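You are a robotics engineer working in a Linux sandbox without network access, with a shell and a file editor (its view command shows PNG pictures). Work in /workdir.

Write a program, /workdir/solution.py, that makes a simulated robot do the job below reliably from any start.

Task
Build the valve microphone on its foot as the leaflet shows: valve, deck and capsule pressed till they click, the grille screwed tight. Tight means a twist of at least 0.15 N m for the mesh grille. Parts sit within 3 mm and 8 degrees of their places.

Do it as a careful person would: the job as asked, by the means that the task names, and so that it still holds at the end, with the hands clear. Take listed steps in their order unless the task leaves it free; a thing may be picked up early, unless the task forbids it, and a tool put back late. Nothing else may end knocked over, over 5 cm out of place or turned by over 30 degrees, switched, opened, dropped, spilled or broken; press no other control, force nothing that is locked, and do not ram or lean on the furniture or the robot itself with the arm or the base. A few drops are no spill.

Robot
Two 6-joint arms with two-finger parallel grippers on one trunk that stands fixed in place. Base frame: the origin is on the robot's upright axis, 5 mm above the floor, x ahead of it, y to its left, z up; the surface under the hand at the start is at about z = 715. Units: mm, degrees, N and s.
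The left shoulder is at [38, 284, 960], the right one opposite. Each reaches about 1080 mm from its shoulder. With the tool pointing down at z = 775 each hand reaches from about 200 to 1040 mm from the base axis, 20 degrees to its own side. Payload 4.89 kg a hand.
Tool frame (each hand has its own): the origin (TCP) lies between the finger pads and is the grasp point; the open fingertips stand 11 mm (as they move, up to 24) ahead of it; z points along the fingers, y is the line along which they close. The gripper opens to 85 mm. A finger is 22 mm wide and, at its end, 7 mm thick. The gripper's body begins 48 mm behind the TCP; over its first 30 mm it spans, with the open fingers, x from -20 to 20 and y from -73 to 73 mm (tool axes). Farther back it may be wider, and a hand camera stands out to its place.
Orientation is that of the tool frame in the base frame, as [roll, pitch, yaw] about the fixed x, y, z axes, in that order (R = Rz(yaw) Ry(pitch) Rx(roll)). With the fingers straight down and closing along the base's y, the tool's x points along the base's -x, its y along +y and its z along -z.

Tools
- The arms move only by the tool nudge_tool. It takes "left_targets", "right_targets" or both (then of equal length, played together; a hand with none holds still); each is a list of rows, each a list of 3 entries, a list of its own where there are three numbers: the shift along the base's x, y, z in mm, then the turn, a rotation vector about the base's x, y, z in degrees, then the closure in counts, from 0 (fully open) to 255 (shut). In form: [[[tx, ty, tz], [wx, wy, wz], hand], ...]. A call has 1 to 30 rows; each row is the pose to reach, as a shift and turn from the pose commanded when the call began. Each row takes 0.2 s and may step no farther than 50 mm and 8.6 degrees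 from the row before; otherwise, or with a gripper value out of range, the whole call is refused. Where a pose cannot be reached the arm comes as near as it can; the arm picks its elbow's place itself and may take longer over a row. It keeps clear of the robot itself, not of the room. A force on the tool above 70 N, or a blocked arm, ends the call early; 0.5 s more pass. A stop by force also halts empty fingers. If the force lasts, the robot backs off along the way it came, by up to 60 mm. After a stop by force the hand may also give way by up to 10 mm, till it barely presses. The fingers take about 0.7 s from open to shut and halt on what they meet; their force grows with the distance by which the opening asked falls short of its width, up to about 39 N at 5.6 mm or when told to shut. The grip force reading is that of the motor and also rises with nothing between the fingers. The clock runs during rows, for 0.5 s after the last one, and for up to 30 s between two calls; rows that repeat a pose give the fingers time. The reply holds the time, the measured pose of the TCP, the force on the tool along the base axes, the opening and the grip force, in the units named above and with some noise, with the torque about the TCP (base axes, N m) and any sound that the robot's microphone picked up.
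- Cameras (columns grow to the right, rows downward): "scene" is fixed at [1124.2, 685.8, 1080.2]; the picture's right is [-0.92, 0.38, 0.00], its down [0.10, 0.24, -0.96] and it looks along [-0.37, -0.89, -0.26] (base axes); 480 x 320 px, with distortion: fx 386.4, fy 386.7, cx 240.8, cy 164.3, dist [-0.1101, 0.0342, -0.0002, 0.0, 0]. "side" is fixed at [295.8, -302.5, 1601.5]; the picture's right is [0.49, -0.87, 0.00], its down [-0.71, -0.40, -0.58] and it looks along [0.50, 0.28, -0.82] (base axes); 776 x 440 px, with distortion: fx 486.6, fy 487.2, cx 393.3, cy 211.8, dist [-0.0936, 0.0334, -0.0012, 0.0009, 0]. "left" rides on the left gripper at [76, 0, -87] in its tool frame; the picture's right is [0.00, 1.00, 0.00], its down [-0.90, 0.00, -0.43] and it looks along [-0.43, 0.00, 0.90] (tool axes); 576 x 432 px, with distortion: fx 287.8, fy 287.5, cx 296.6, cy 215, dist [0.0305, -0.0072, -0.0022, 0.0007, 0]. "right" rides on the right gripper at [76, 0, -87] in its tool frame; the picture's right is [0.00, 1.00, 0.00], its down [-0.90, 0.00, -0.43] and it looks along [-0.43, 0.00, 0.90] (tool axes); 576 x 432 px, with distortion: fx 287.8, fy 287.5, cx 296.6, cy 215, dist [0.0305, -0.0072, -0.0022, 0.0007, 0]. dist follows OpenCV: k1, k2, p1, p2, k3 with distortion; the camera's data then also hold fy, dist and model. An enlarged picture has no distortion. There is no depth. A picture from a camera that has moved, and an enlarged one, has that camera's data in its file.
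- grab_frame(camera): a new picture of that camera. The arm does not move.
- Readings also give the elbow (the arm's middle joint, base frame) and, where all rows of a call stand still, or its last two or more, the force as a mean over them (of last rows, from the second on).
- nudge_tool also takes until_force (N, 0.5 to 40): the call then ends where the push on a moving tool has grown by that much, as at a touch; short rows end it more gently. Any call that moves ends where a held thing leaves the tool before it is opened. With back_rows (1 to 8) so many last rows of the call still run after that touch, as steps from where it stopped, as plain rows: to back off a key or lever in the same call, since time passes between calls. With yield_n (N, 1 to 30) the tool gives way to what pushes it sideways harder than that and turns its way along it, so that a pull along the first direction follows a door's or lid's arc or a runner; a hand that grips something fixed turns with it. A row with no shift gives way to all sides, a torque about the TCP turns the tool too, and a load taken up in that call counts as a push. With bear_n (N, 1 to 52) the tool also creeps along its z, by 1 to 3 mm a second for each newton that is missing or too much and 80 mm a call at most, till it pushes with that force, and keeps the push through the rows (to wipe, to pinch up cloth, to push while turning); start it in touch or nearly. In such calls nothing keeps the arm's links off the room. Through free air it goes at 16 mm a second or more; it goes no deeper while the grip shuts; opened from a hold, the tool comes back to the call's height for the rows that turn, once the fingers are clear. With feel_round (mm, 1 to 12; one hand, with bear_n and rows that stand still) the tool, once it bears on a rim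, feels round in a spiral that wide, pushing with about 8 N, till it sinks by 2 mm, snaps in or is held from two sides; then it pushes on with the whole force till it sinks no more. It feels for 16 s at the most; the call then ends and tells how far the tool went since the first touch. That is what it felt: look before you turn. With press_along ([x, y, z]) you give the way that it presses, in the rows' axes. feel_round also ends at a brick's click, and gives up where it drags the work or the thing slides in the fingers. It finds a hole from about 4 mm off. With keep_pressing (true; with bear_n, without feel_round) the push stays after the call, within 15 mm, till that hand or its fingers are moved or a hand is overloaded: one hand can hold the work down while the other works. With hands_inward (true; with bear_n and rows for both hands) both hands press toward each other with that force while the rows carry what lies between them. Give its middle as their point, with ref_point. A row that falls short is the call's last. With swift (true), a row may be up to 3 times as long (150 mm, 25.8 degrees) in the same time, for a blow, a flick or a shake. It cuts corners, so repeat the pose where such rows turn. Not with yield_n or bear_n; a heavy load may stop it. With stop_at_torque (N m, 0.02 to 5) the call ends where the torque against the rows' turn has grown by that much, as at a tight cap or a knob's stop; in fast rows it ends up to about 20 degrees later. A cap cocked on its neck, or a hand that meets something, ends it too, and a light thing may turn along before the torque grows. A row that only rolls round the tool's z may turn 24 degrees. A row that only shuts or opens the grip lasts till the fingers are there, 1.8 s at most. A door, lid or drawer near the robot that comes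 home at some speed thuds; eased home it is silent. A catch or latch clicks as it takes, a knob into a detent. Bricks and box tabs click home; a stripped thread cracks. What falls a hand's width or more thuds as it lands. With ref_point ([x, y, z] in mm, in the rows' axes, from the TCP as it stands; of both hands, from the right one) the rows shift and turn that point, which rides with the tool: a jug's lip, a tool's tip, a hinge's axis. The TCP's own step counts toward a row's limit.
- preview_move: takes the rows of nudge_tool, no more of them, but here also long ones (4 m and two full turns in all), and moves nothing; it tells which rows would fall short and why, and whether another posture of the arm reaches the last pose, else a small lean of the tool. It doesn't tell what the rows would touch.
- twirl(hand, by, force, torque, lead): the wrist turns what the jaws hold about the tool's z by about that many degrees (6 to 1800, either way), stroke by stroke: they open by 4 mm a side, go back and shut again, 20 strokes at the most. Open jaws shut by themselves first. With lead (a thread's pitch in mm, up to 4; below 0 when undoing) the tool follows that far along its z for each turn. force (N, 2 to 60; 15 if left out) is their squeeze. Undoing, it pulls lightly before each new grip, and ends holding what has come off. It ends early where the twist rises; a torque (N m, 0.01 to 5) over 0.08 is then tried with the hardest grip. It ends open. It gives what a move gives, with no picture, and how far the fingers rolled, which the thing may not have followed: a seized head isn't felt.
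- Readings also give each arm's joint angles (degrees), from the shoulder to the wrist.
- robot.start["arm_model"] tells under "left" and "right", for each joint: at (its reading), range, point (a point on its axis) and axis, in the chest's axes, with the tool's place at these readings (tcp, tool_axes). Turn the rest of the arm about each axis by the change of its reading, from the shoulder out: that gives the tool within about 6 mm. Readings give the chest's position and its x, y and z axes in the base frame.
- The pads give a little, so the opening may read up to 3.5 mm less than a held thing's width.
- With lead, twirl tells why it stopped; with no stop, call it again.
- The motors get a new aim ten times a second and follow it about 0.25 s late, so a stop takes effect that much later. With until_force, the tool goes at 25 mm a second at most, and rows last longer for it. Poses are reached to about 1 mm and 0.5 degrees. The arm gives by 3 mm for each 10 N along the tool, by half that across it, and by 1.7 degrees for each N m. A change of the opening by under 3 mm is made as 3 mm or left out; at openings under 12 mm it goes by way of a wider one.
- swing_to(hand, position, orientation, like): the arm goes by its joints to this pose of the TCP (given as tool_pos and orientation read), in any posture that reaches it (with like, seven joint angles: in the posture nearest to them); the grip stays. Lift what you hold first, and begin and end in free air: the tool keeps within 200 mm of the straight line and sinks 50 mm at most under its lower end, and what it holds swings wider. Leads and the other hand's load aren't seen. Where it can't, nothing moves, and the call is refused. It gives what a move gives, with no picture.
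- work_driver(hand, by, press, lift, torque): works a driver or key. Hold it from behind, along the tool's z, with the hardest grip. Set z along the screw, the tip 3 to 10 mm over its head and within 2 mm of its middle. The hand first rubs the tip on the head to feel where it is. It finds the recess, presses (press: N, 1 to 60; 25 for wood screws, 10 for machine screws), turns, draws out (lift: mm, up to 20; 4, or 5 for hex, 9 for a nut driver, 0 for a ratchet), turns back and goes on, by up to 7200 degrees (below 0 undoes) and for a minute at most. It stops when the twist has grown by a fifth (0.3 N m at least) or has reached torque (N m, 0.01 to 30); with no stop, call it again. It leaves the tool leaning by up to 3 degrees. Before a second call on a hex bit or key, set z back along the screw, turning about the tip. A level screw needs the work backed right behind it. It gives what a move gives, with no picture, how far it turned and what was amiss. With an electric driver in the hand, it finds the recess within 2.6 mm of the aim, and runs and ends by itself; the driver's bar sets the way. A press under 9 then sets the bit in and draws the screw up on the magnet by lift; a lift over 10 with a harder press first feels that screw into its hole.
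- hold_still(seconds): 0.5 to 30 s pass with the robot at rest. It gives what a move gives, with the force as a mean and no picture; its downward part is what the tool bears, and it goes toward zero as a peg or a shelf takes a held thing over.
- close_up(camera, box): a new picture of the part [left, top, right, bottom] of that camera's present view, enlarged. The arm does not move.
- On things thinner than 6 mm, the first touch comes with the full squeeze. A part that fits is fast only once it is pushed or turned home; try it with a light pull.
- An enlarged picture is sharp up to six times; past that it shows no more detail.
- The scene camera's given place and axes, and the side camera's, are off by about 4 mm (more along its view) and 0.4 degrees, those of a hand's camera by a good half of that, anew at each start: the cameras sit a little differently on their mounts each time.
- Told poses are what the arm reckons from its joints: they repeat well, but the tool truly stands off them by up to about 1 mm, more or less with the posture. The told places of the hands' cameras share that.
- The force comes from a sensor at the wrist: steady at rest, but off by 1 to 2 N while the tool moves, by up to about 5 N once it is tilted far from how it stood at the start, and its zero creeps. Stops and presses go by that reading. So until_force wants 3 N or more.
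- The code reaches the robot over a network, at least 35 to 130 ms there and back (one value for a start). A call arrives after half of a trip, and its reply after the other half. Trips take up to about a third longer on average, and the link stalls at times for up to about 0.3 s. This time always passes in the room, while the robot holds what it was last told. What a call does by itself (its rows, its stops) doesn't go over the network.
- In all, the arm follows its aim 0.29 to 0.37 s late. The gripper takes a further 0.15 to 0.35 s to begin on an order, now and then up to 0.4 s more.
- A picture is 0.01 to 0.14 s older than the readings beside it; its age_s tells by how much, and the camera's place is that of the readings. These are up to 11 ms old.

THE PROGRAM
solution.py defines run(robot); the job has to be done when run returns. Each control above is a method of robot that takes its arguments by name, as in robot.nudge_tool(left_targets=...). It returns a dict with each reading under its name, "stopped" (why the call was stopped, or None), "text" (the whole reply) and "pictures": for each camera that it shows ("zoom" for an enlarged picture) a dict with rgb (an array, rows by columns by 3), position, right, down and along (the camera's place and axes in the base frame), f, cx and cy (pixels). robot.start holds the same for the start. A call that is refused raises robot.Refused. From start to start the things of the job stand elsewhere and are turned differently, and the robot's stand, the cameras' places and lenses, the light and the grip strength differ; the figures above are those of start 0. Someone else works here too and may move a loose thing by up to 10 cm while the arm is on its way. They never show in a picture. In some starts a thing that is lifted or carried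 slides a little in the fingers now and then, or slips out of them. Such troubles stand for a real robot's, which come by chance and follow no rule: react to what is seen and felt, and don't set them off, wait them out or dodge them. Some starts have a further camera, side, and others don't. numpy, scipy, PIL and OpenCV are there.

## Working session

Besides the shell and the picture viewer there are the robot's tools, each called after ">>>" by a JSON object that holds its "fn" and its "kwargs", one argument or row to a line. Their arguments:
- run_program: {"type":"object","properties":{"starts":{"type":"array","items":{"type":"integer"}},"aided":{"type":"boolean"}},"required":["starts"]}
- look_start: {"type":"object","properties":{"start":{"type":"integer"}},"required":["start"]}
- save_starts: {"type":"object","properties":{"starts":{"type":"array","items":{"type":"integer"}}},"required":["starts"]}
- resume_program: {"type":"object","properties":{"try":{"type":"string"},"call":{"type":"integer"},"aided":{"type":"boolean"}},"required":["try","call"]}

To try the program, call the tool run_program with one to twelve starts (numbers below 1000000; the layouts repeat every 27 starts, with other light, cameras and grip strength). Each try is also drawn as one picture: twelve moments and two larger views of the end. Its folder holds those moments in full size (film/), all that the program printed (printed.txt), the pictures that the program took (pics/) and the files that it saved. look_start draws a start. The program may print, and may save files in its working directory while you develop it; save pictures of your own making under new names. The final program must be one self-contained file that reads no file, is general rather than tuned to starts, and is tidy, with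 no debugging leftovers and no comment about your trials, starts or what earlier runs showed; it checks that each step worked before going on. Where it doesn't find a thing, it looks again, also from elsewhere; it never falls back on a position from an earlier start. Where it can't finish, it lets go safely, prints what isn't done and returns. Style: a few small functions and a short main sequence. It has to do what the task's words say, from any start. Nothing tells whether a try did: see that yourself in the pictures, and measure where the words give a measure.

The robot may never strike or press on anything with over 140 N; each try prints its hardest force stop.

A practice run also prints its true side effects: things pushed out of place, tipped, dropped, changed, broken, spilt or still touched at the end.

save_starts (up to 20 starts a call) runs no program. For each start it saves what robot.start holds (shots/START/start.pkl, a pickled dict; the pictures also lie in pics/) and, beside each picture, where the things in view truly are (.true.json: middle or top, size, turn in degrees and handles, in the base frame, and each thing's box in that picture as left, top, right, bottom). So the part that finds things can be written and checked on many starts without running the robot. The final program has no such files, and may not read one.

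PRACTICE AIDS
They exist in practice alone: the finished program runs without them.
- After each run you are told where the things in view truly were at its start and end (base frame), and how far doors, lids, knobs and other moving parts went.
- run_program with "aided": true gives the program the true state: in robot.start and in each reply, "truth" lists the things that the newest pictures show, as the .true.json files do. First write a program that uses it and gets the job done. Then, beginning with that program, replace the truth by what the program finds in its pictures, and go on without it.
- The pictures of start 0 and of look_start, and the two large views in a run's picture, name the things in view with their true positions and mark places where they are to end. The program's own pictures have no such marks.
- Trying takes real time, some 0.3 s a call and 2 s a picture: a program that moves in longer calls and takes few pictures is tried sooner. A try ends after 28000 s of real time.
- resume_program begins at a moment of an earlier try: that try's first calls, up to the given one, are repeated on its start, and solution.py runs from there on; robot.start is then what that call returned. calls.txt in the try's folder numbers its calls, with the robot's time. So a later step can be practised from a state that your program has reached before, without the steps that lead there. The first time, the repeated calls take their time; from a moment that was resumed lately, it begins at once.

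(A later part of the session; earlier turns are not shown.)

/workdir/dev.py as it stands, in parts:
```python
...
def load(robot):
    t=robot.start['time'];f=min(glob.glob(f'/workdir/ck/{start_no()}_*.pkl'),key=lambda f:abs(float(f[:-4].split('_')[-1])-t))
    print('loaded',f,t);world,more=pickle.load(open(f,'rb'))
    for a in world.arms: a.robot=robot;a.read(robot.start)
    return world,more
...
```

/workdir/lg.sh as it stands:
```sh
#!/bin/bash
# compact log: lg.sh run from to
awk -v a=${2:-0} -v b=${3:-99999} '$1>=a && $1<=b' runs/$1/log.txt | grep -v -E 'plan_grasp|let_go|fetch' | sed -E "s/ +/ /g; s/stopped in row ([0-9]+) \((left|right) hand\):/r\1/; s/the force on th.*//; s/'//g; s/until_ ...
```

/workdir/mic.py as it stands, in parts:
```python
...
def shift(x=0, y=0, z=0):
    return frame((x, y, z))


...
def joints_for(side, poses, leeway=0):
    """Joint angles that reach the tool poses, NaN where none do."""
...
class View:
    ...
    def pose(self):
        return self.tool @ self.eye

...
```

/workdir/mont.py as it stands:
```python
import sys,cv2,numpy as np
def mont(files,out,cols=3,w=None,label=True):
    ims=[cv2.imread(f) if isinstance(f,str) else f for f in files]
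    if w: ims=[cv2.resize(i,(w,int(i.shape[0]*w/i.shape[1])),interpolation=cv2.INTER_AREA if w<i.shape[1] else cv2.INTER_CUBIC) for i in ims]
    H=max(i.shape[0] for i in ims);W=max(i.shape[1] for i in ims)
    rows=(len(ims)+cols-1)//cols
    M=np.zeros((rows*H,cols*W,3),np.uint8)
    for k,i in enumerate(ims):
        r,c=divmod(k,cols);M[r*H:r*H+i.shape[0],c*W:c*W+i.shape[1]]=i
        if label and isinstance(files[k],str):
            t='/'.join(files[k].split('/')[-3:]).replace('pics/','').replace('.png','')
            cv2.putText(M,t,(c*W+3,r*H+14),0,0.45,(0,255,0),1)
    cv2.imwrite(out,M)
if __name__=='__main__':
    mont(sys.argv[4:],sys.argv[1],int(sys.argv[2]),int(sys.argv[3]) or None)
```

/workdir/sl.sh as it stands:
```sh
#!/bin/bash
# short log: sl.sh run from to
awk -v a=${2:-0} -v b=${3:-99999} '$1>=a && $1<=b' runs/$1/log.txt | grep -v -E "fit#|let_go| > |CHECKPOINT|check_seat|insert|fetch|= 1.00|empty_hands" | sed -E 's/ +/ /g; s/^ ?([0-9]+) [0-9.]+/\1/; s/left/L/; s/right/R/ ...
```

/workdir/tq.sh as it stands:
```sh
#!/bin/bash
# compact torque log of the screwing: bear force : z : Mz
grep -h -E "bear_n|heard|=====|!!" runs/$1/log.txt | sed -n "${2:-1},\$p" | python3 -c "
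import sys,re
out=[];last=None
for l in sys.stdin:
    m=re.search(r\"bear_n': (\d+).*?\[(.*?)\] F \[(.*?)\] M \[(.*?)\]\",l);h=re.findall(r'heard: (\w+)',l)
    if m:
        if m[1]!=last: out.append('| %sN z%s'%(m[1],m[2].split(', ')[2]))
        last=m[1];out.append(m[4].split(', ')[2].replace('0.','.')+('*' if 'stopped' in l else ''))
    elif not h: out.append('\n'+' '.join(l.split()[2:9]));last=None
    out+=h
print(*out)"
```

>>> {"fn": "run_program", "kwargs": {
  "starts": [46,54,55,57,60,62,64,65,66,68]
}}

```text
start 46: the program ran to its end; ended at 836 s after 504 calls; force stops 0; side effects: none; picture: runs/083_start46/film.png
truly, at the start (base frame, mm): transformer can middle [999.0, 49.0, 736.0], turned -40.0 degrees; round circuit card middle [992.0, 118.0, 730.0], turned 118.0 degrees; trim ring middle [604.0, -100.0, 727.0], turned -151.0 degrees; body tube middle [665.0, -37.0, 768.0], turned -175.0 degrees; foam windscreen middle [792.0, -172.0, 751.0], turned 122.0 degrees; miniature valve middle [871.0, 70.0, 748.0], turned -128.0 degrees; capsule deck middle [763.0, 117.0, 729.0], turned -132.0 degrees; microphone capsule middle [898.0, -125.0, 735.0], turned -66.0 degrees; mesh grille middle [638.0, -199.0, 739.0], turned 54.0 degrees; microphone foot middle [805.0, -14.0, 793.0], turned -128.0 degrees; yellow duster middle [750.0, -379.0, 731.0], its own corners [[693.0, -454.0, 714.0], [746.0, -361.0, 714.0], [862.0, -344.0, 714.0], [752.0, -483.0, 714.0]], 30% lying open; microphone job board middle [826.0, -30.0, 719.0], turned -128.0 degrees
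truly, at the end (base frame, mm): transformer can middle [806.0, -15.0, 787.0], turned 30.0 degrees; round circuit card middle [806.0, -15.0, 806.0], turned 51.0 degrees; trim ring middle [806.0, -15.0, 775.0], turned 119.0 degrees; body tube middle [806.0, -15.0, 823.0], turned 165.0 degrees; foam windscreen middle [806.0, -15.0, 908.0], turned 123.0 degrees; miniature valve middle [806.0, -15.0, 825.0], turned 164.0 degrees; capsule deck middle [806.0, -15.0, 865.0], turned -129.0 degrees; microphone capsule middle [806.0, -15.0, 877.0], turned -66.0 degrees; mesh grille middle [806.0, -15.0, 892.0], turned -138.0 degrees
Mishap: stopped in row 1 (left hand): the held thing left the tool; the commanded pose is now the measured one
built 9 t 835.8 real 913 gril@379 foam@470 MB 251

start 54: the program ran to its end; ended at 1047 s after 619 calls; force stops 0; side effects: none; picture: runs/083_start54/film.png
truly, at the start (base frame, mm): transformer can middle [974.0, 111.0, 727.0], turned -136.0 degrees; round circuit card middle [714.0, 28.0, 723.0], turned -38.0 degrees; trim ring middle [582.0, -246.0, 721.0], turned 54.0 degrees; body tube middle [667.0, -282.0, 760.0], turned 162.0 degrees; foam windscreen middle [829.0, -211.0, 755.0], turned -53.0 degrees; miniature valve middle [884.0, 16.0, 751.0], turned -134.0 degrees; capsule deck middle [877.0, 109.0, 736.0], turned 45.0 degrees; microphone capsule middle [996.0, 10.0, 737.0], turned 98.0 degrees; mesh grille middle [641.0, -57.0, 747.0], turned 158.0 degrees; yellow duster middle [724.0, -417.0, 733.0], its own corners [[660.0, -485.0, 716.0], [721.0, -399.0, 716.0], [838.0, -393.0, 716.0], [715.0, -520.0, 716.0]], 30% lying open; coiled lead middle [828.0, -610.0, 1125.0], turned -44.0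 degrees; microphone foot middle [813.0, -59.0, 799.0], turned -134.0 degrees; microphone job board middle [831.0, -76.0, 721.0], turned -134.0 degrees
truly, at the end (base frame, mm): transformer can middle [813.0, -59.0, 792.0], turned -90.0 degrees; round circuit card middle [813.0, -59.0, 812.0], turned 46.0 degrees; trim ring middle [813.0, -59.0, 779.0], turned 151.0 degrees; body tube middle [813.0, -59.0, 830.0], turned 157.0 degrees; foam windscreen middle [814.0, -59.0, 918.0], turned -55.0 degrees; miniature valve middle [813.0, -59.0, 831.0], turned -109.0 degrees; capsule deck middle [813.0, -59.0, 874.0], turned 46.0 degrees; microphone capsule middle [813.0, -59.0, 886.0], turned 58.0 degrees; mesh grille middle [813.0, -59.0, 902.0], turned -148.0 degrees; coiled lead middle [828.0, -610.0, 1125.0], turned -44.0 degrees; yellow duster middle [724.0, -417.0, 733.0], its own corners [[660.0, -485.0, 716.0], [721.0, -399.0, 716.0], [838.0, -393.0, 716.0], [715.0, -520.0, 716.0]], 30% lying open
Mishap: the fingers missed the can
built 9 t 1046.6 real 1140 gril@496 foam@582 MB 286

start 55: the program ran to its end; ended at 950 s after 541 calls; force stops 0; side effects: none; picture: runs/083_start55/film.png
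truly, at the start (base frame, mm): transformer can middle [813.0, 196.0, 737.0], turned -18.0 degrees; round circuit card middle [833.0, -6.0, 745.0], turned 118.0 degrees; trim ring middle [636.0, 220.0, 731.0], turned -92.0 degrees; body tube middle [629.0, 13.0, 779.0], turned -67.0 degrees; foam windscreen middle [574.0, 105.0, 752.0], turned 130.0 degrees; miniature valve middle [933.0, 96.0, 761.0], turned -178.0 degrees; capsule deck middle [958.0, -65.0, 735.0], turned 86.0 degrees; microphone capsule middle [919.0, 235.0, 736.0], turned 61.0 degrees; mesh grille middle [659.0, 107.0, 763.0], turned -98.0 degrees; coiled lead middle [454.0, -313.0, 1136.0], turned -88.0 degrees; yellow duster middle [514.0, -102.0, 744.0], its own corners [[421.0, -106.0, 727.0], [525.0, -87.0, 727.0], [613.0, -164.0, 727.0], [436.0, -170.0, 727.0]], 30% lying open
truly, at the end (base frame, mm): transformer can middle [828.0, 92.0, 798.0], turned 73.0 degrees; round circuit card middle [828.0, 92.0, 816.0], turned -178.0 degrees; trim ring middle [827.0, 92.0, 786.0], turned -130.0 degrees; body tube middle [827.0, 93.0, 832.0], turned -65.0 degrees; foam windscreen middle [828.0, 92.0, 912.0], turned 128.0 degrees; miniature valve middle [828.0, 92.0, 834.0], turned -155.0 degrees; capsule deck middle [828.0, 92.0, 872.0], turned -179.0 degrees; microphone capsule middle [828.0, 92.0, 883.0], turned 61.0 degrees; mesh grille middle [828.0, 92.0, 898.0], turned -35.0 degrees; coiled lead middle [454.0, -313.0, 1136.0], turned -88.0 degrees
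built 9 t 949.9 real 1037 gril@370 foam@500 MB 251

start 57: the program ran to its end; ended at 847 s after 508 calls; force stops 0; side effects: none; picture: runs/083_start57/film.png
truly, at the start (base frame, mm): transformer can middle [680.0, -178.0, 737.0], turned -49.0 degrees; round circuit card middle [741.0, 136.0, 739.0], turned 79.0 degrees; trim ring middle [591.0, 90.0, 743.0], turned -126.0 degrees; body tube middle [506.0, -44.0, 769.0], turned 90.0 degrees; foam windscreen middle [664.0, -79.0, 764.0], turned 154.0 degrees; miniature valve middle [874.0, 36.0, 761.0], turned -174.0 degrees; capsule deck middle [945.0, 78.0, 747.0], turned 35.0 degrees; microphone capsule middle [888.0, -99.0, 748.0], turned -89.0 degrees; mesh grille middle [507.0, 52.0, 751.0], turned 102.0 degrees; coiled lead middle [423.0, -408.0, 1135.0], turned -84.0 degrees; yellow duster middle [468.0, -193.0, 743.0], its own corners [[375.0, -204.0, 726.0], [477.0, -178.0, 726.0], [571.0, -248.0, 726.0], [394.0, -267.0, 726.0]], 30% lying open; microphone foot middle [766.0, 24.0, 807.0], turned -174.0 degrees; microphone job board middle [769.0, -2.0, 731.0], turned -174.0 degrees
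truly, at the end (base frame, mm): transformer can middle [766.0, 23.0, 801.0], turned 58.0 degrees; round circuit card middle [767.0, 23.0, 820.0], turned -174.0 degrees; trim ring middle [767.0, 23.0, 788.0], turned -145.0 degrees; body tube middle [767.0, 23.0, 837.0], turned 149.0 degrees; foam windscreen middle [767.0, 23.0, 923.0], turned 148.0 degrees; miniature valve middle [767.0, 23.0, 839.0], turned -28.0 degrees; capsule deck middle [767.0, 23.0, 880.0], turned 6.0 degrees; microphone capsule middle [767.0, 23.0, 892.0], turned -60.0 degrees; mesh grille middle [767.0, 23.0, 907.0], turned -35.0 degrees; coiled lead middle [423.0, -408.0, 1135.0], turned -84.0 degrees; yellow duster middle [468.0, -193.0, 743.0], its own corners [[375.0, -204.0, 726.0], [477.0, -178.0, 726.0], [571.0, -248.0, 726.0], [394.0, -267.0, 726.0]], 30% lying open
built 9 t 847.3 real 966 gril@381 foam@473 MB 256

start 60: the program ran to its end; ended at 795 s after 465 calls; force stops 0; side effects: none; picture: runs/083_start60/film.png
truly, at the start (base frame, mm): transformer can middle [966.0, -173.0, 752.0], turned -83.0 degrees; round circuit card middle [962.0, -222.0, 749.0], turned -167.0 degrees; trim ring middle [498.0, -75.0, 734.0], turned -8.0 degrees; body tube middle [620.0, -146.0, 782.0], turned 153.0 degrees; foam windscreen middle [672.0, -38.0, 767.0], turned 104.0 degrees; miniature valve middle [910.0, -92.0, 764.0], turned 177.0 degrees; capsule deck middle [890.0, 43.0, 738.0], turned -170.0 degrees; microphone capsule middle [832.0, -189.0, 751.0], turned 1.0 degrees; mesh grille middle [548.0, -17.0, 753.0], turned 85.0 degrees; coiled lead middle [390.0, -450.0, 1139.0], turned -93.0 degrees; yellow duster middle [471.0, -245.0, 747.0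], its own corners [[377.0, -241.0, 730.0], [483.0, -232.0, 730.0], [563.0, -318.0, 730.0], [386.0, -306.0, 730.0]], 30% lying open
truly, at the end (base frame, mm): transformer can middle [802.0, -86.0, 801.0], turned -132.0 degrees; round circuit card middle [802.0, -85.0, 818.0], turned 177.0 degrees; trim ring middle [802.0, -85.0, 789.0], turned -12.0 degrees; body tube middle [802.0, -86.0, 835.0], turned 161.0 degrees; foam windscreen middle [672.0, -38.0, 767.0], turned 104.0 degrees; miniature valve middle [802.0, -85.0, 836.0], turned -151.0 degrees; capsule deck middle [802.0, -86.0, 875.0], turned 177.0 degrees; microphone capsule middle [802.0, -86.0, 886.0], turned 2.0 degrees; mesh grille middle [802.0, -86.0, 903.0], turned 79.0 degrees; coiled lead middle [390.0, -450.0, 1139.0], turned -93.0 degrees; microphone foot middle [802.0, -86.0, 807.0], turned 177.0 degrees; microphone job board middle [801.0, -109.0, 736.0], turned 177.0 degrees; capsule holder middle [905.0, -185.0, 747.0], turned 177.0 degrees; microphone leaflet middle [846.0, -454.0, 862.0], turned 176.0 degrees
Mishap: stopped in row 1 (left hand): the held thing left the tool; the commanded pose is now the measured one
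EXC ValueError('cannot convert float NaN to integer')
built 7 t 795.3 real 901 tube@372 gril@400 MB 251

start 62: the program ran to its end; ended at 1101 s after 629 calls; force stops 1, the hardest at 70 N; side effects: none; picture: runs/083_start62/film.png
truly, at the start (base frame, mm): transformer can middle [864.0, -215.0, 725.0], turned -35.0 degrees; round circuit card middle [914.0, 26.0, 733.0], turned -69.0 degrees; trim ring middle [521.0, -26.0, 719.0], turned -4.0 degrees; body tube middle [575.0, -307.0, 736.0], turned -37.0 degrees; foam windscreen middle [669.0, -200.0, 751.0], turned -168.0 degrees; miniature valve middle [807.0, 16.0, 748.0], turned -131.0 degrees; capsule deck middle [968.0, -19.0, 735.0], turned 9.0 degrees; microphone capsule middle [866.0, 144.0, 723.0], turned 89.0 degrees; mesh grille middle [456.0, -113.0, 738.0], turned 105.0 degrees; yellow duster middle [663.0, -429.0, 732.0], its own corners [[602.0, -501.0, 715.0], [660.0, -411.0, 715.0], [776.0, -400.0, 715.0], [659.0, -533.0, 715.0]], 30% lying open; microphone foot middle [735.0, -67.0, 789.0], turned -131.0 degrees; microphone job board middle [755.0, -84.0, 720.0], turned -131.0 degrees; coiled lead middle [776.0, -618.0, 1124.0], turned -41.0 degrees; capsule holder middle [886.0, -52.0, 731.0], turned -131.0 degrees; microphone leaflet middle [1024.0, -294.0, 847.0], turned -132.0 degrees
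truly, at the end (base frame, mm): transformer can middle [735.0, -68.0, 783.0], turned 59.0 degrees; round circuit card middle [735.0, -67.0, 800.0], turned -131.0 degrees; trim ring middle [735.0, -67.0, 772.0], turned -17.0 degrees; body tube middle [735.0, -67.0, 816.0], turned 105.0 degrees; foam windscreen middle [735.0, -68.0, 893.0], turned -165.0 degrees; miniature valve middle [735.0, -67.0, 817.0], turned -165.0 degrees; capsule deck middle [735.0, -68.0, 854.0], turned 48.0 degrees; microphone capsule middle [735.0, -68.0, 865.0], turned 89.0 degrees; mesh grille middle [735.0, -68.0, 879.0], turned -1.0 degrees; coiled lead middle [776.0, -618.0, 1124.0], turned -41.0 degrees
Mishap: the fingers missed the can
Mishap: stopped in row 10 (left hand): the force on the tool changed by as much as was asked; the commanded pose now lies on the row's line, as far along as the tool got
built 9 t 1101.2 real 1298 gril@493 foam@594 MB 284

start 64: the program ran to its end; ended at 963 s after 596 calls; force stops 0; side effects: none; picture: runs/083_start64/film.png
truly, at the start (base frame, mm): transformer can middle [970.0, -45.0, 724.0], turned 116.0 degrees; round circuit card middle [960.0, 30.0, 720.0], turned -97.0 degrees; trim ring middle [549.0, -179.0, 730.0], turned -148.0 degrees; body tube middle [649.0, -283.0, 768.0], turned 77.0 degrees; foam windscreen middle [763.0, -223.0, 751.0], turned 59.0 degrees; miniature valve middle [798.0, 1.0, 748.0], turned -131.0 degrees; capsule deck middle [778.0, 174.0, 722.0], turned -82.0 degrees; microphone capsule middle [672.0, 33.0, 723.0], turned -95.0 degrees; mesh grille middle [658.0, -182.0, 750.0], turned 29.0 degrees; yellow duster middle [657.0, -441.0, 730.0], its own corners [[597.0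, -513.0, 714.0], [654.0, -423.0, 714.0], [771.0, -411.0, 714.0], [654.0, -545.0, 714.0]], 30% lying open; coiled lead middle [771.0, -629.0, 1123.0], turned -41.0 degrees; microphone foot middle [729.0, -79.0, 793.0], turned -131.0 degrees; microphone job board middle [748.0, -96.0, 719.0], turned -131.0 degrees; microphone leaflet middle [1028.0, -286.0, 845.0], turned -127.0 degrees
truly, at the end (base frame, mm): transformer can middle [728.0, -79.0, 787.0], turned 13.0 degrees; round circuit card middle [728.0, -80.0, 805.0], turned -131.0 degrees; trim ring middle [728.0, -80.0, 775.0], turned -150.0 degrees; body tube middle [729.0, -80.0, 822.0], turned 81.0 degrees; foam windscreen middle [728.0, -80.0, 906.0], turned 57.0 degrees; miniature valve middle [728.0, -80.0, 824.0], turned 177.0 degrees; capsule deck middle [728.0, -80.0, 864.0], turned -131.0 degrees; microphone capsule middle [728.0, -80.0, 876.0], turned -88.0 degrees; mesh grille middle [728.0, -80.0, 890.0], turned 5.0 degrees
Mishap: the can has been moved
built 9 t 962.7 real 1168 gril@470 foam@563 MB 287

start 65: the program ran to its end; ended at 1020 s after 563 calls; force stops 0; side effects: none; picture: runs/083_start65/film.png
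truly, at the start (base frame, mm): transformer can middle [966.0, -25.0, 741.0], turned -4.0 degrees; round circuit card middle [947.0, -170.0, 748.0], turned 169.0 degrees; trim ring middle [616.0, -25.0, 746.0], turned -130.0 degrees; body tube middle [655.0, -203.0, 785.0], turned -94.0 degrees; foam windscreen middle [582.0, -134.0, 768.0], turned 88.0 degrees; miniature valve middle [861.0, -130.0, 764.0], turned 176.0 degrees; capsule deck middle [731.0, -22.0, 747.0], turned 18.0 degrees; microphone capsule middle [1013.0, -162.0, 740.0], turned -138.0 degrees; mesh grille middle [503.0, -124.0, 756.0], turned -77.0 degrees; yellow duster middle [427.0, -280.0, 747.0], its own corners [[333.0, -274.0, 731.0], [439.0, -266.0, 731.0], [518.0, -353.0, 731.0], [341.0, -339.0, 731.0]], 30% lying open; coiled lead middle [343.0, -483.0, 1140.0], turned -94.0 degrees; microphone foot middle [759.0, -123.0, 811.0], turned 176.0 degrees
truly, at the end (base frame, mm): transformer can middle [761.0, -125.0, 805.0], turned -77.0 degrees; round circuit card middle [760.0, -124.0, 823.0], turned 176.0 degrees; trim ring middle [761.0, -124.0, 792.0], turned -134.0 degrees; body tube middle [760.0, -125.0, 841.0], turned -91.0 degrees; foam windscreen middle [761.0, -124.0, 926.0], turned 100.0 degrees; miniature valve middle [760.0, -125.0, 843.0], turned -155.0 degrees; capsule deck middle [761.0, -125.0, 884.0], turned -5.0 degrees; microphone capsule middle [761.0, -125.0, 896.0], turned -178.0 degrees; mesh grille middle [761.0, -125.0, 911.0], turned 80.0 degrees; coiled lead middle [343.0, -483.0, 1140.0], turned -94.0 degrees
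built 9 t 1020.1 real 1100 gril@417 foam@527 MB 254

start 66: the program ran to its end; ended at 1269 s after 824 calls; force stops 0; side effects: none; picture: runs/083_start66/film.png
truly, at the start (base frame, mm): transformer can middle [1016.0, 273.0, 737.0], turned 30.0 degrees; round circuit card middle [759.0, 449.0, 734.0], turned -53.0 degrees; trim ring middle [619.0, 400.0, 732.0], turned -56.0 degrees; body tube middle [708.0, 166.0, 780.0], turned 22.0 degrees; foam windscreen middle [830.0, 204.0, 764.0], turned -139.0 degrees; miniature valve middle [897.0, 407.0, 761.0], turned -139.0 degrees; capsule deck middle [898.0, 183.0, 742.0], turned 57.0 degrees; microphone capsule middle [1017.0, 378.0, 748.0], turned -40.0 degrees; mesh grille middle [663.0, 235.0, 763.0], turned 109.0 degrees; yellow duster middle [698.0, -8.0, 745.0], its own corners [[628.0, -70.0, 728.0], [698.0, 10.0, 728.0], [815.0, 5.0, 728.0], [680.0, -111.0, 728.0]], 30% lying open; coiled lead middle [784.0, -211.0, 1137.0], turned -49.0 degrees; microphone foot middle [821.0, 340.0, 804.0], turned -139.0 degrees; microphone job board middle [838.0, 321.0, 733.0], turned -139.0 degrees
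truly, at the end (base frame, mm): transformer can middle [822.0, 339.0, 798.0], turned -151.0 degrees; round circuit card middle [822.0, 339.0, 815.0], turned 41.0 degrees; trim ring middle [823.0, 339.0, 786.0], turned -15.0 degrees; body tube middle [822.0, 340.0, 832.0], turned 22.0 degrees; foam windscreen middle [822.0, 339.0, 911.0], turned -112.0 degrees; miniature valve middle [822.0, 339.0, 833.0], turned 174.0 degrees; capsule deck middle [822.0, 340.0, 872.0], turned 40.0 degrees; microphone capsule middle [822.0, 340.0, 883.0], turned -38.0 degrees; mesh grille middle [822.0, 340.0, 897.0], turned -17.0 degrees; coiled lead middle [784.0, -211.0, 1137.0], turned -49.0 degrees
Mishap: the can is not where it was
Mishap: stopped in row 1 (left hand): the held thing left the tool; the commanded pose is now the measured one
Mishap: stopped in row 1 (left hand): the held thing left the tool; the commanded pose is now the measured one
Mishap: the foam does not sit in the fingers as it should
built 9 t 1268.6 real 1372 gril@487 foam@687 MB 305

start 68: the program ran to its end; ended at 1072 s after 608 calls; force stops 0; side effects: none; picture: runs/083_start68/film.png
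truly, at the start (base frame, mm): transformer can middle [997.0, -200.0, 736.0], turned -92.0 degrees; round circuit card middle [984.0, -56.0, 732.0], turned 87.0 degrees; trim ring middle [519.0, -225.0, 730.0], turned -39.0 degrees; body tube middle [639.0, -278.0, 780.0], turned -143.0 degrees; foam windscreen middle [574.0, -79.0, 759.0], turned -35.0 degrees; miniature valve middle [869.0, -180.0, 760.0], turned 178.0 degrees; capsule deck middle [860.0, -27.0, 734.0], turned 24.0 degrees; microphone capsule middle [950.0, -299.0, 747.0], turned 99.0 degrees; mesh grille middle [633.0, -173.0, 763.0], turned 163.0 degrees; coiled lead middle [367.0, -552.0, 1135.0], turned -92.0 degrees; yellow duster middle [444.0, -346.0, 743.0], its own corners [[350.0, -343.0, 726.0], [455.0, -332.0, 726.0], [537.0, -416.0, 726.0], [360.0, -408.0, 726.0]], 30% lying open; microphone foot middle [771.0, -176.0, 805.0], turned 178.0 degrees
truly, at the end (base frame, mm): transformer can middle [772.0, -176.0, 799.0], turned -91.0 degrees; round circuit card middle [772.0, -176.0, 818.0], turned 177.0 degrees; trim ring middle [772.0, -176.0, 787.0], turned -37.0 degrees; body tube middle [771.0, -176.0, 835.0], turned -133.0 degrees; foam windscreen middle [771.0, -176.0, 918.0], turned 70.0 degrees; miniature valve middle [772.0, -176.0, 836.0], turned -110.0 degrees; capsule deck middle [771.0, -176.0, 876.0], turned -4.0 degrees; microphone capsule middle [771.0, -176.0, 888.0], turned 144.0 degrees; mesh grille middle [771.0, -176.0, 903.0], turned -50.0 degrees; coiled lead middle [367.0, -552.0, 1135.0], turned -92.0 degrees; yellow duster middle [444.0, -346.0, 743.0], its own corners [[350.0, -343.0, 726.0], [455.0, -332.0, 726.0], [537.0, -416.0, 726.0], [360.0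, -408.0, 726.0]], 30% lying open
built 9 t 1072.0 real 1143 gril@395 foam@571 MB 252
```

```bash
cd /workdir && tail -32 runs/083_start60/log.txt | grep -v '\^\^' | sed -E 's/ +/ /g' | cut -c1-170; for s in 46 54 55 57 62 64 65 66 68; do echo -n "$s "; ./tq.sh 083_start$s | grep "===== grille" | sed 's/===== grille//' | cut -c1-560; done
```

```text
 File "/workdir/tr.py", line 81, in run
 try: mic.run(robot)
 File "/workdir/mic.py", line 1807, in run
 insist(world, build_in, name)
 File "/workdir/mic.py", line 1788, in insist
 return task(world, *names)
 File "/workdir/tr.py", line 79, in build_in
 log('=====',name);S['world']=world;return build0(world,name)
 File "/workdir/mic.py", line 1755, in build_in
 screw(world, arm, part)
 File "/workdir/tr.py", line 37, in g
 r=f(*a,**k)
 File "/workdir/mic.py", line 1712, in screw
 for k, stroke in enumerate(strokes(world, arm, grille, 3 * THREAD)):
 File "/workdir/mic.py", line 1660, in strokes
 travel(world, arm, stroke[0] @ shift(z=-STANDOFF))
 File "/workdir/mic.py", line 839, in travel
 way = route(world, arm, goal)
 File "/workdir/mic.py", line 829, in route
 way = np.vstack([joint_line(a, b) for a, b in zip(corners, corners[1:])])
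 File "/workdir/mic.py", line 807, in joint_line
 return np.linspace(start, goal, int(abs(goal - start) @ (1, 1, 0.7, 0.4, 0.4, 0.2) / 2) + 2)
ValueError: cannot convert float NaN to integer

46  pop snap | 12N z940.2 .0 -.01 pop snap 
 | 12N z939.4 -.01 -.01 pop snap -.03 .0 -.02 -.01 .01 -.03* | 16N z923.4 .09 .09 .1 .13 .11 .12 .14 .14 .12 .11 .14 .14 .2 .22 .29 .19 .23 .1 .43 
54  | 12N z952.5 .06 .06 .03 .06 .04 .08 .03 .05 .03 .05 .03 -.01* | 16N z934.1 .15 .21 .22 .23 .22 .22 .22 .22 .23 .25 .25 .53 
55  | 9N z911.3 -.02 | 12N z945.1 .01 .03 .0 .02 .0 .02 .02 .02 .01 .09 | 16N z926.0 -.09 -.06 .03 .03 .07 .06 .08 .12 .14 .15 .16 .14 .16 .14 .17 .21 .25 .25 .25 .33 .32 .31 .28 .29 .23 .23 .2 .19 .15 .12 | 12N z942.1 .0 -.01* | 16N z925.7 .18 .08 .07 .07 .16 .11 .11 .11 .07 .06 .04 .04 .01 -.03 .06 .33 .38 .41 
57  pop snap | 12N z956.8 .02 .03 .0 .02 .01 .02 -.01 .01 .0 .02 .0 -.02 -.03 .0* | 16N z936.7 .13 .13 .14 .15 .16 .17 .16 .18 .17 .18 .19 .17 .18 .2 .38 
62  | 9N z897.8 -.17 -.21* pop snap | 12N z925.0 .0 .01 -.02 .01 -.03 .02 .01 .03 .0 .0* | 16N z909.9 .16 .16 .18 .2 .19 .19 .19 .19 .19 .17 .29 .39 
64  pop snap | 12N z939.7 -.01 .0 -.02 -.01 -.03 -.02 -.02 .01 .0 -.03 -.02 -.03* | 16N z920.8 .03 .01 -.1 -.08 -.1 -.12 -.1 -.06 .05 .07 .09 .11 .15 .15 .13 .12 .14 .25 .36 
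65  pop snap | 12N z962.8 .01 .04 .04 .05 -.01 .03 .0 .01 -.01 .02 .02 .01 .03 .04 -.01 .02 -.02 .04 -.01 -.03* | 16N z942.0 -.03 -.05 -.02 .03 .01 -.01 .0 -.01 -.03 .12 .18 .2 .22 .18 .38 
66  pop snap | 12N z944.6 .01 .0 .01 .02 
 | 12N z943.3 -.01 .02 
 | 12N z943.0 .0 .01 -.02 .01 -.01 .01 .0 .0 .0 -.05* | 16N z927.6 .09 .11 .13 .15 .13 .14 .16 .24 .16 .04 .0 .05 .14 .31 .34 .51 
68  pop snap | 12N z953.5 -.06 .06 | 16N z935.3 -.01 -.04 -.02 .0 .01 -.02 -.03 -.06 -.06 -.02 -.03 -.01 -.02 -.07 -.05 | 12N z953.3 -.08 .06 -.02 -.01 -.03 .03 -.05 .01 .0 .03 -.08 .04 -.05 .06 -.07 .05 -.06 .01 -.08 .02 -.09 .04 -.13 -.07* | 16N z935.4 -.01 -.01 -.05 -.04 -.02 -.04 -.06 -.09 -.04 .01 -.04 -.04 -.01 -.05 -.02 | 12N z950.2 -.04 .05 -.07 .02* | 16N z935.6 .08 .1 .09 .06 pop .07 .03 .05 .03 .07 .25 .65 snap 
```

```bash
cd /workdir && ./sl.sh 083_start62; grep -B7 -A3 -E "above 70|70 N|!! Trouble" runs/083_start62/log.txt | sed -E 's/ +/ /g' | cut -c1-230; ./sl.sh 083_start54 0 330
```

```text
6 map_bench|88 find_foot|98 find_parts|148 L 0.9285368163042297 {'foot': [735.0, -67.0, 789.0], 'ring': [521.0, -26.0, 719.0], 'c|149 ===== can|149 examine L can|154 pick L can 30/17 f1|160 !! Lost the fingers missed the can|164 find_parts|240 ===== can|240 examine L can|247 pick L can 30/15 f1|255 lower L|268 way 1 ev 38|268 way -1 ev 31|269 way 1 ev 36|269 way -1 ev 30|270 ===== card|270 examine L card|276 pick L card 15/10 f1|285 lower L|299 ===== valve|299 examine L valve|305 pick L valve 0/6 f1|313 lower L|330 press L valve|344 ===== deck|344 examine L deck|350 pick L deck 30/15 f1|358 show_underside L|362 lower L|374 press L deck|385 ===== capsule|385 examine L capsule|391 pick L capsule 0/8 f1|399 lower L|411 press L capsule|420 ===== ring|420 examine L ring|425 pick L ring 42/34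 f1|433 lower L|451 ===== tube|451 examine L tube|456 pick L tube -134/26 f1|461 !! Trouble stopped in row 10 (L hand): the force on the tool changed by as much as was|465 ===== tube|465 examine L tube|470 pick L tube -134/33 f1|478 lower L|493 ===== grille|493 examine L grille|498 pick L grille -143/26 f0|505 set_down L|510 examine L grille|515 pick L grille 42/20 f1|524 lower L|542 screw L grille|594 ===== foam|594 examine L foam|601 pick L foam 0/7 f1|609 lower L
 330 478.6 press left valve
 333 486.1 > l {'until_force': 4} [735.9, -66.7, 868.6] F [-0.2, 0.4, -0.1] M [-0.07, -0.02, -0.01] w 0.0 stopped in row 13 (left hand): the force on t
 334 488.9 > l {'bear_n': 12} [735.8, -68.1, 866.8] F [0.6, -1.1, 11.1] M [0.01, -0.06, -0.01] w 0.0 
 335 491.6 > l {'bear_n': 20} [736.2, -67.7, 866.4] F [1.0, -0.2, 19.6] M [-0.03, -0.15, -0.03] w 0.0 
 336 494.4 > l {'bear_n': 28} [736.4, -67.3, 866.3] F [3.0, -1.2, 27.5] M [-0.03, -0.16, -0.05] w 0.0 
 337 497.1 > l {'bear_n': 36} [736.5, -68.0, 865.3] F [3.6, -1.0, 35.4] M [-0.14, -0.19, -0.02] w 0.0 
 338 499.8 > l {'bear_n': 44} [736.4, -67.8, 865.1] F [1.5, -0.4, 44.6] M [-0.17, -0.19, -0.07] w 0.0 
 339 502.4 > heard: snap l {'bear_n': 52} [734.7, -67.3, 861.7] F [-0.4, 0.6, 3.0] M [-0.05, -0.05, -0.01] w 0.0 stopped in row 10 (left hand): the force on the tool passed its limit at 70 N (the readings are from after the stop);
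 340 505.2 > l {'bear_n': 5} [735.3, -67.4, 861.8] F [0.0, 0.1, 4.5] M [0.02, 0.07, -0.02] w 0.0 
 342 508.5 check_seat left valve 2.50
 343 508.5 fit#72 check_seat valve 1 0.89 [-0.93 0.02 0.92] [-0.04 1.18 -0. ] sw 0.59
--
 456 720.7 fit#133 examine tube 2 0.83 [ 0.15 0.26 -0.2 ] [-0.48 0.29 -0. ] sw 0.52
 456 720.7 fit#135 examine tube 2 0.83 [-0.15 0.26 0.2 ] [0.48 0.29 0. ] sw 0.52
 456 720.7 fit#137 examine tube 2 0.82 [-0.01 -0. 0.01] [0.02 0.01 0. ] sw 0.53
 456 720.7 pick left tube grip(tilt -134 cost 26) 1.00
 459 729.4 fit#138 pick tube 1 0.82 [-0.02 0.08 0.25] [-0.38 -0.26 0. ] sw 0.43
 459 729.4 fit#140 pick tube 3 0.80 [0.1 0.05 0.05] [-0.21 0.03 0. ] sw 0.41
 461 733.9 > l {'until_force': 6} [593.8, -278.9, 751.1] F [-0.3, 1.4, -0.6] M [-0.21, 0.01, 0.13] w 56.3 stopped in row 10 (left hand): the force on t
 461 733.9 !! Trouble stopped in row 10 (left hand): the force on the tool changed by as much as was asked; the commanded pose now lies on the row's line, as far along as the tool got
 461 733.9 empty_hands
 461 733.9 let_go left
 465 739.0 ===== tube
6 map_bench|88 find_foot|98 find_parts|149 R 1.073093808647258 {'foot': [813.0, -59.0, 799.0], 'card': [714.0, 28.0, 724.0], 'can|150 ===== can|151 examine L can|157 pick L can 15/11 f0|163 !! Lost the fingers missed the can|167 find_parts|243 ===== can|244 examine L can|250 pick L can 42/20 f0|257 set_down L|263 examine R can|268 pick R can 42/20 f1|276 lower R|289 way 1 ev 26|289 way -1 ev 21|290 way 1 ev 31|290 way -1 ev 21|291 ===== card|291 examine R card|296 pick R card 0/6 f1|304 lower R|318 ===== valve|318 examine R valve|324 pick R valve 8/9 f1
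```

```bash
cd /workdir && W=170 ./lg.sh 083_start60 452 465 | grep -v -E "File|\^"; W=150 ./lg.sh 083_start62 149 160;  W=150 ./lg.sh 083_start54 150 163; cat > t1.py <<'EOF'
from dev import *
for r,n in (('083_start62',160),('083_start54',163),('071_start43',276)):
    w=pickle.load(open(f'runs/{r}/w{n}.pkl','rb'));p=w.parts['can' if r[1]=='8' else 'capsule']
    for a in w.arms:
        if a.closure: print(r,a.name,a.width,2*p.radius,a.pose[:3,3],a.pose[:3,2],a.pose[:3,1],p.middle,p.pose[:3,2],a.force,'table',w.table)
w=pickle.load(open(sorted(glob.glob('runs/083_start60/w4*.pkl'))[-1],'rb'));a=w.builder
for z in (0,30,50,80): print(a.pose[:3,3],joints_for(a.side,shift(z=z)@a.pose,leeway=90))
EOF
python3 t1.py
```

```text
 452 771.5 fit#185 check_seat grille 1 0.68 [-0.27 1.02 2.86] [0.16 1.11 -0.] sw 0.12
 452 771.5 screw left grille
 456 779.8 > l {uf: 4} [801.0,-86.7,949.1] F [-0.2,0.5,0.3] M [-0.07,0.01,0.01] w 30.7 r8 
 457 781.5 > l {bear_n: 12} [800.8,-86.6,948.6] F [0.4,0.3,11.1] M [0.06,0.11,0.02] w 31.2 
 458 785.9 > l {bear_n: 12,stop_at_torque: 0.09375} [800.9,-86.0,948.3] F [-2.2,4.0,12.6] M [0.08,0.0,0.01] w 29.6 
 459 787.0 > l {} [801.4,-87.0,961.1] F [0.1,-0.1,0.2] M [-0.02,-0.02,-0.03] w 28.3 r1 the held thing left the tool; the commanded pose is now the measured one
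 459 787.0 !! Trouble r1 the held thing left the tool; the commanded pose is now the measured one
 459 787.0 empty_hands
 465 795.3 ===== grille
 465 795.3 screw left grille
 465 795.3 Traceback (most recent call last):
 149 197.6 CHECKPOINT can MB 259 real 304
 149 197.6 ===== can
 149 197.6 examine left can
 154 208.8 fit#4 examine can 2 0.86 [0.24 -0.35 0.43] [-0.82 -1.42 0.] sw -0.26
 154 208.8 fit#6 examine can 2 0.83 [-0.21 -0.38 -0.42] [0.87 -1.4 -0.] sw -0.24
 154 208.8 fit#8 examine can 2 0.86 [-0.01 0.03 -0.04] [-0. -0. -0.] sw -0.23
 154 208.8 pick left can grip(tilt 30 cost 17) 1.00
 157 213.8 fit#9 pick can 1 0.85 [0.28 -0.45 -0.31] [-0. 0. 0.] sw -0.32
 157 213.8 fit#11 pick can 3 0.70 [0.15 0.03 -0.37] [0. -0. 0.] sw -0.05
 160 219.8 !! Lost the fingers missed the can
 160 219.8 empty_hands
 150 196.4 CHECKPOINT can MB 257 real 274
 150 196.4 ===== can
 151 201.3 examine left can
 157 215.9 fit#4 examine can 2 0.83 [1.25 0.84 -1.97] [0.83 -0.37 0.] sw 0.65
 157 215.9 fit#6 examine can 2 0.80 [-1.25 0.83 1.97] [-0.8 -0.38 -0.] sw 0.68
 157 215.9 fit#8 examine can 2 0.81 [-0.02 -0.03 -0.01] [0. -0. 0.] sw 0.67
 157 215.9 pick left can grip(tilt 15 cost 11) 0.00
 160 223.0 fit#9 pick can 1 0.84 [0.12 0.9 0.08] [0. -0. -0.] sw 0.54
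 160 223.0 fit#11 pick can 3 0.62 [-0.05 0.1 0.21] [0. -0. -0.] sw 0.55
 163 229.6 !! Lost the fingers missed the can
 163 229.6 empty_hands
083_start62 left 0.0 19.57355608769316 [ 860.8 -210.9  753.3] [ 0.36 -0.34 -0.87] [ 0.69  0.72 -0.  ] [ 863.99 -213.94  724.54] [-0.  0.  1.] [-0.4  1.8 -0.3] table 714.9372524585148
083_start54 left 0.0 22.620817486284196 [972.2 111.9 754.8] [ 0.25 -0.04 -0.97] [0.18 0.98 0.  ] [973.89 111.74 725.17] [-0.  0.  1.] [ 1.2  0.5 -0.2] table 715.23447511954
071_start43 right 0.0 28.887295963531994 [1041.2 -154.4  776.9] [ 0.51 -0.07 -0.86] [0.14 0.99 0.  ] [1042.66 -151.67  737.39] [-0.  0.  1.] [ 0.  -6.3 21.3] table 727.8284257129696
[801.4 -87.  961.1] [ 23.89  63.76  19.26  86.13  96.94 -68.  ]
[801.4 -87.  961.1] [ 23.89  66.93   8.44  78.49  96.94 -68.  ]
[801.4 -87.  961.1] [nan nan nan nan nan nan]
[801.4 -87.  961.1] [nan nan nan nan nan nan]
```

```bash
cd /workdir && python3 mont.py v/m1.png 4 380 runs/083_start62/dbg/{008,009,017,018}_* runs/083_start54/dbg/{008,009,017,018}_*;  W=150 ./lg.sh 083_start66 687 712
```

```text
 687 1098.8 CHECKPOINT foam MB 301 real 1229
 687 1098.8 ===== foam
 687 1098.8 examine left foam
 694 1117.0 fit#181 examine foam 2 0.86 [0.01 0.18 -0.3] [0.12 0.34 0.] sw 0.40
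 694 1117.0 fit#183 examine foam 2 0.29 [-0.03 0.05 4.84] [-0.14 0.8 -0.] sw 0.84
 694 1117.0 fit#185 examine foam 2 0.85 [0.01 -0. 0.01] [-0. -0. -0.] sw 0.39
 694 1117.0 pick left foam grip(tilt 0 cost 7) 1.00
 697 1122.8 fit#186 pick foam 1 0.84 [-0.13 -0.59 0.13] [0. -0. -0.] sw 0.54
 697 1122.8 fit#188 pick foam 3 0.64 [0.06 -0.26 -0.28] [-0. -0. -0.] sw 0.52
 700 1129.8 > l {} [831.3,204.4,775.7] F [0.1,0.7,-0.5] M [-0.16,0.02,-0.02] w 49.0 r1 the held thing left the tool; the commanded pose is now the mea
 701 1130.8 > l {} [831.2,204.3,775.3] F [0.0,0.1,-0.8] M [-0.06,-0.01,-0.04] w 58.9 r1 the held thing left the tool; the commanded pose is now the me
 703 1133.4 insert left
 703 1133.4 lower left
 706 1137.5 !! Lost the foam does not sit in the fingers as it should
 706 1137.5 empty_hands
 707 1140.2 set_down left
```

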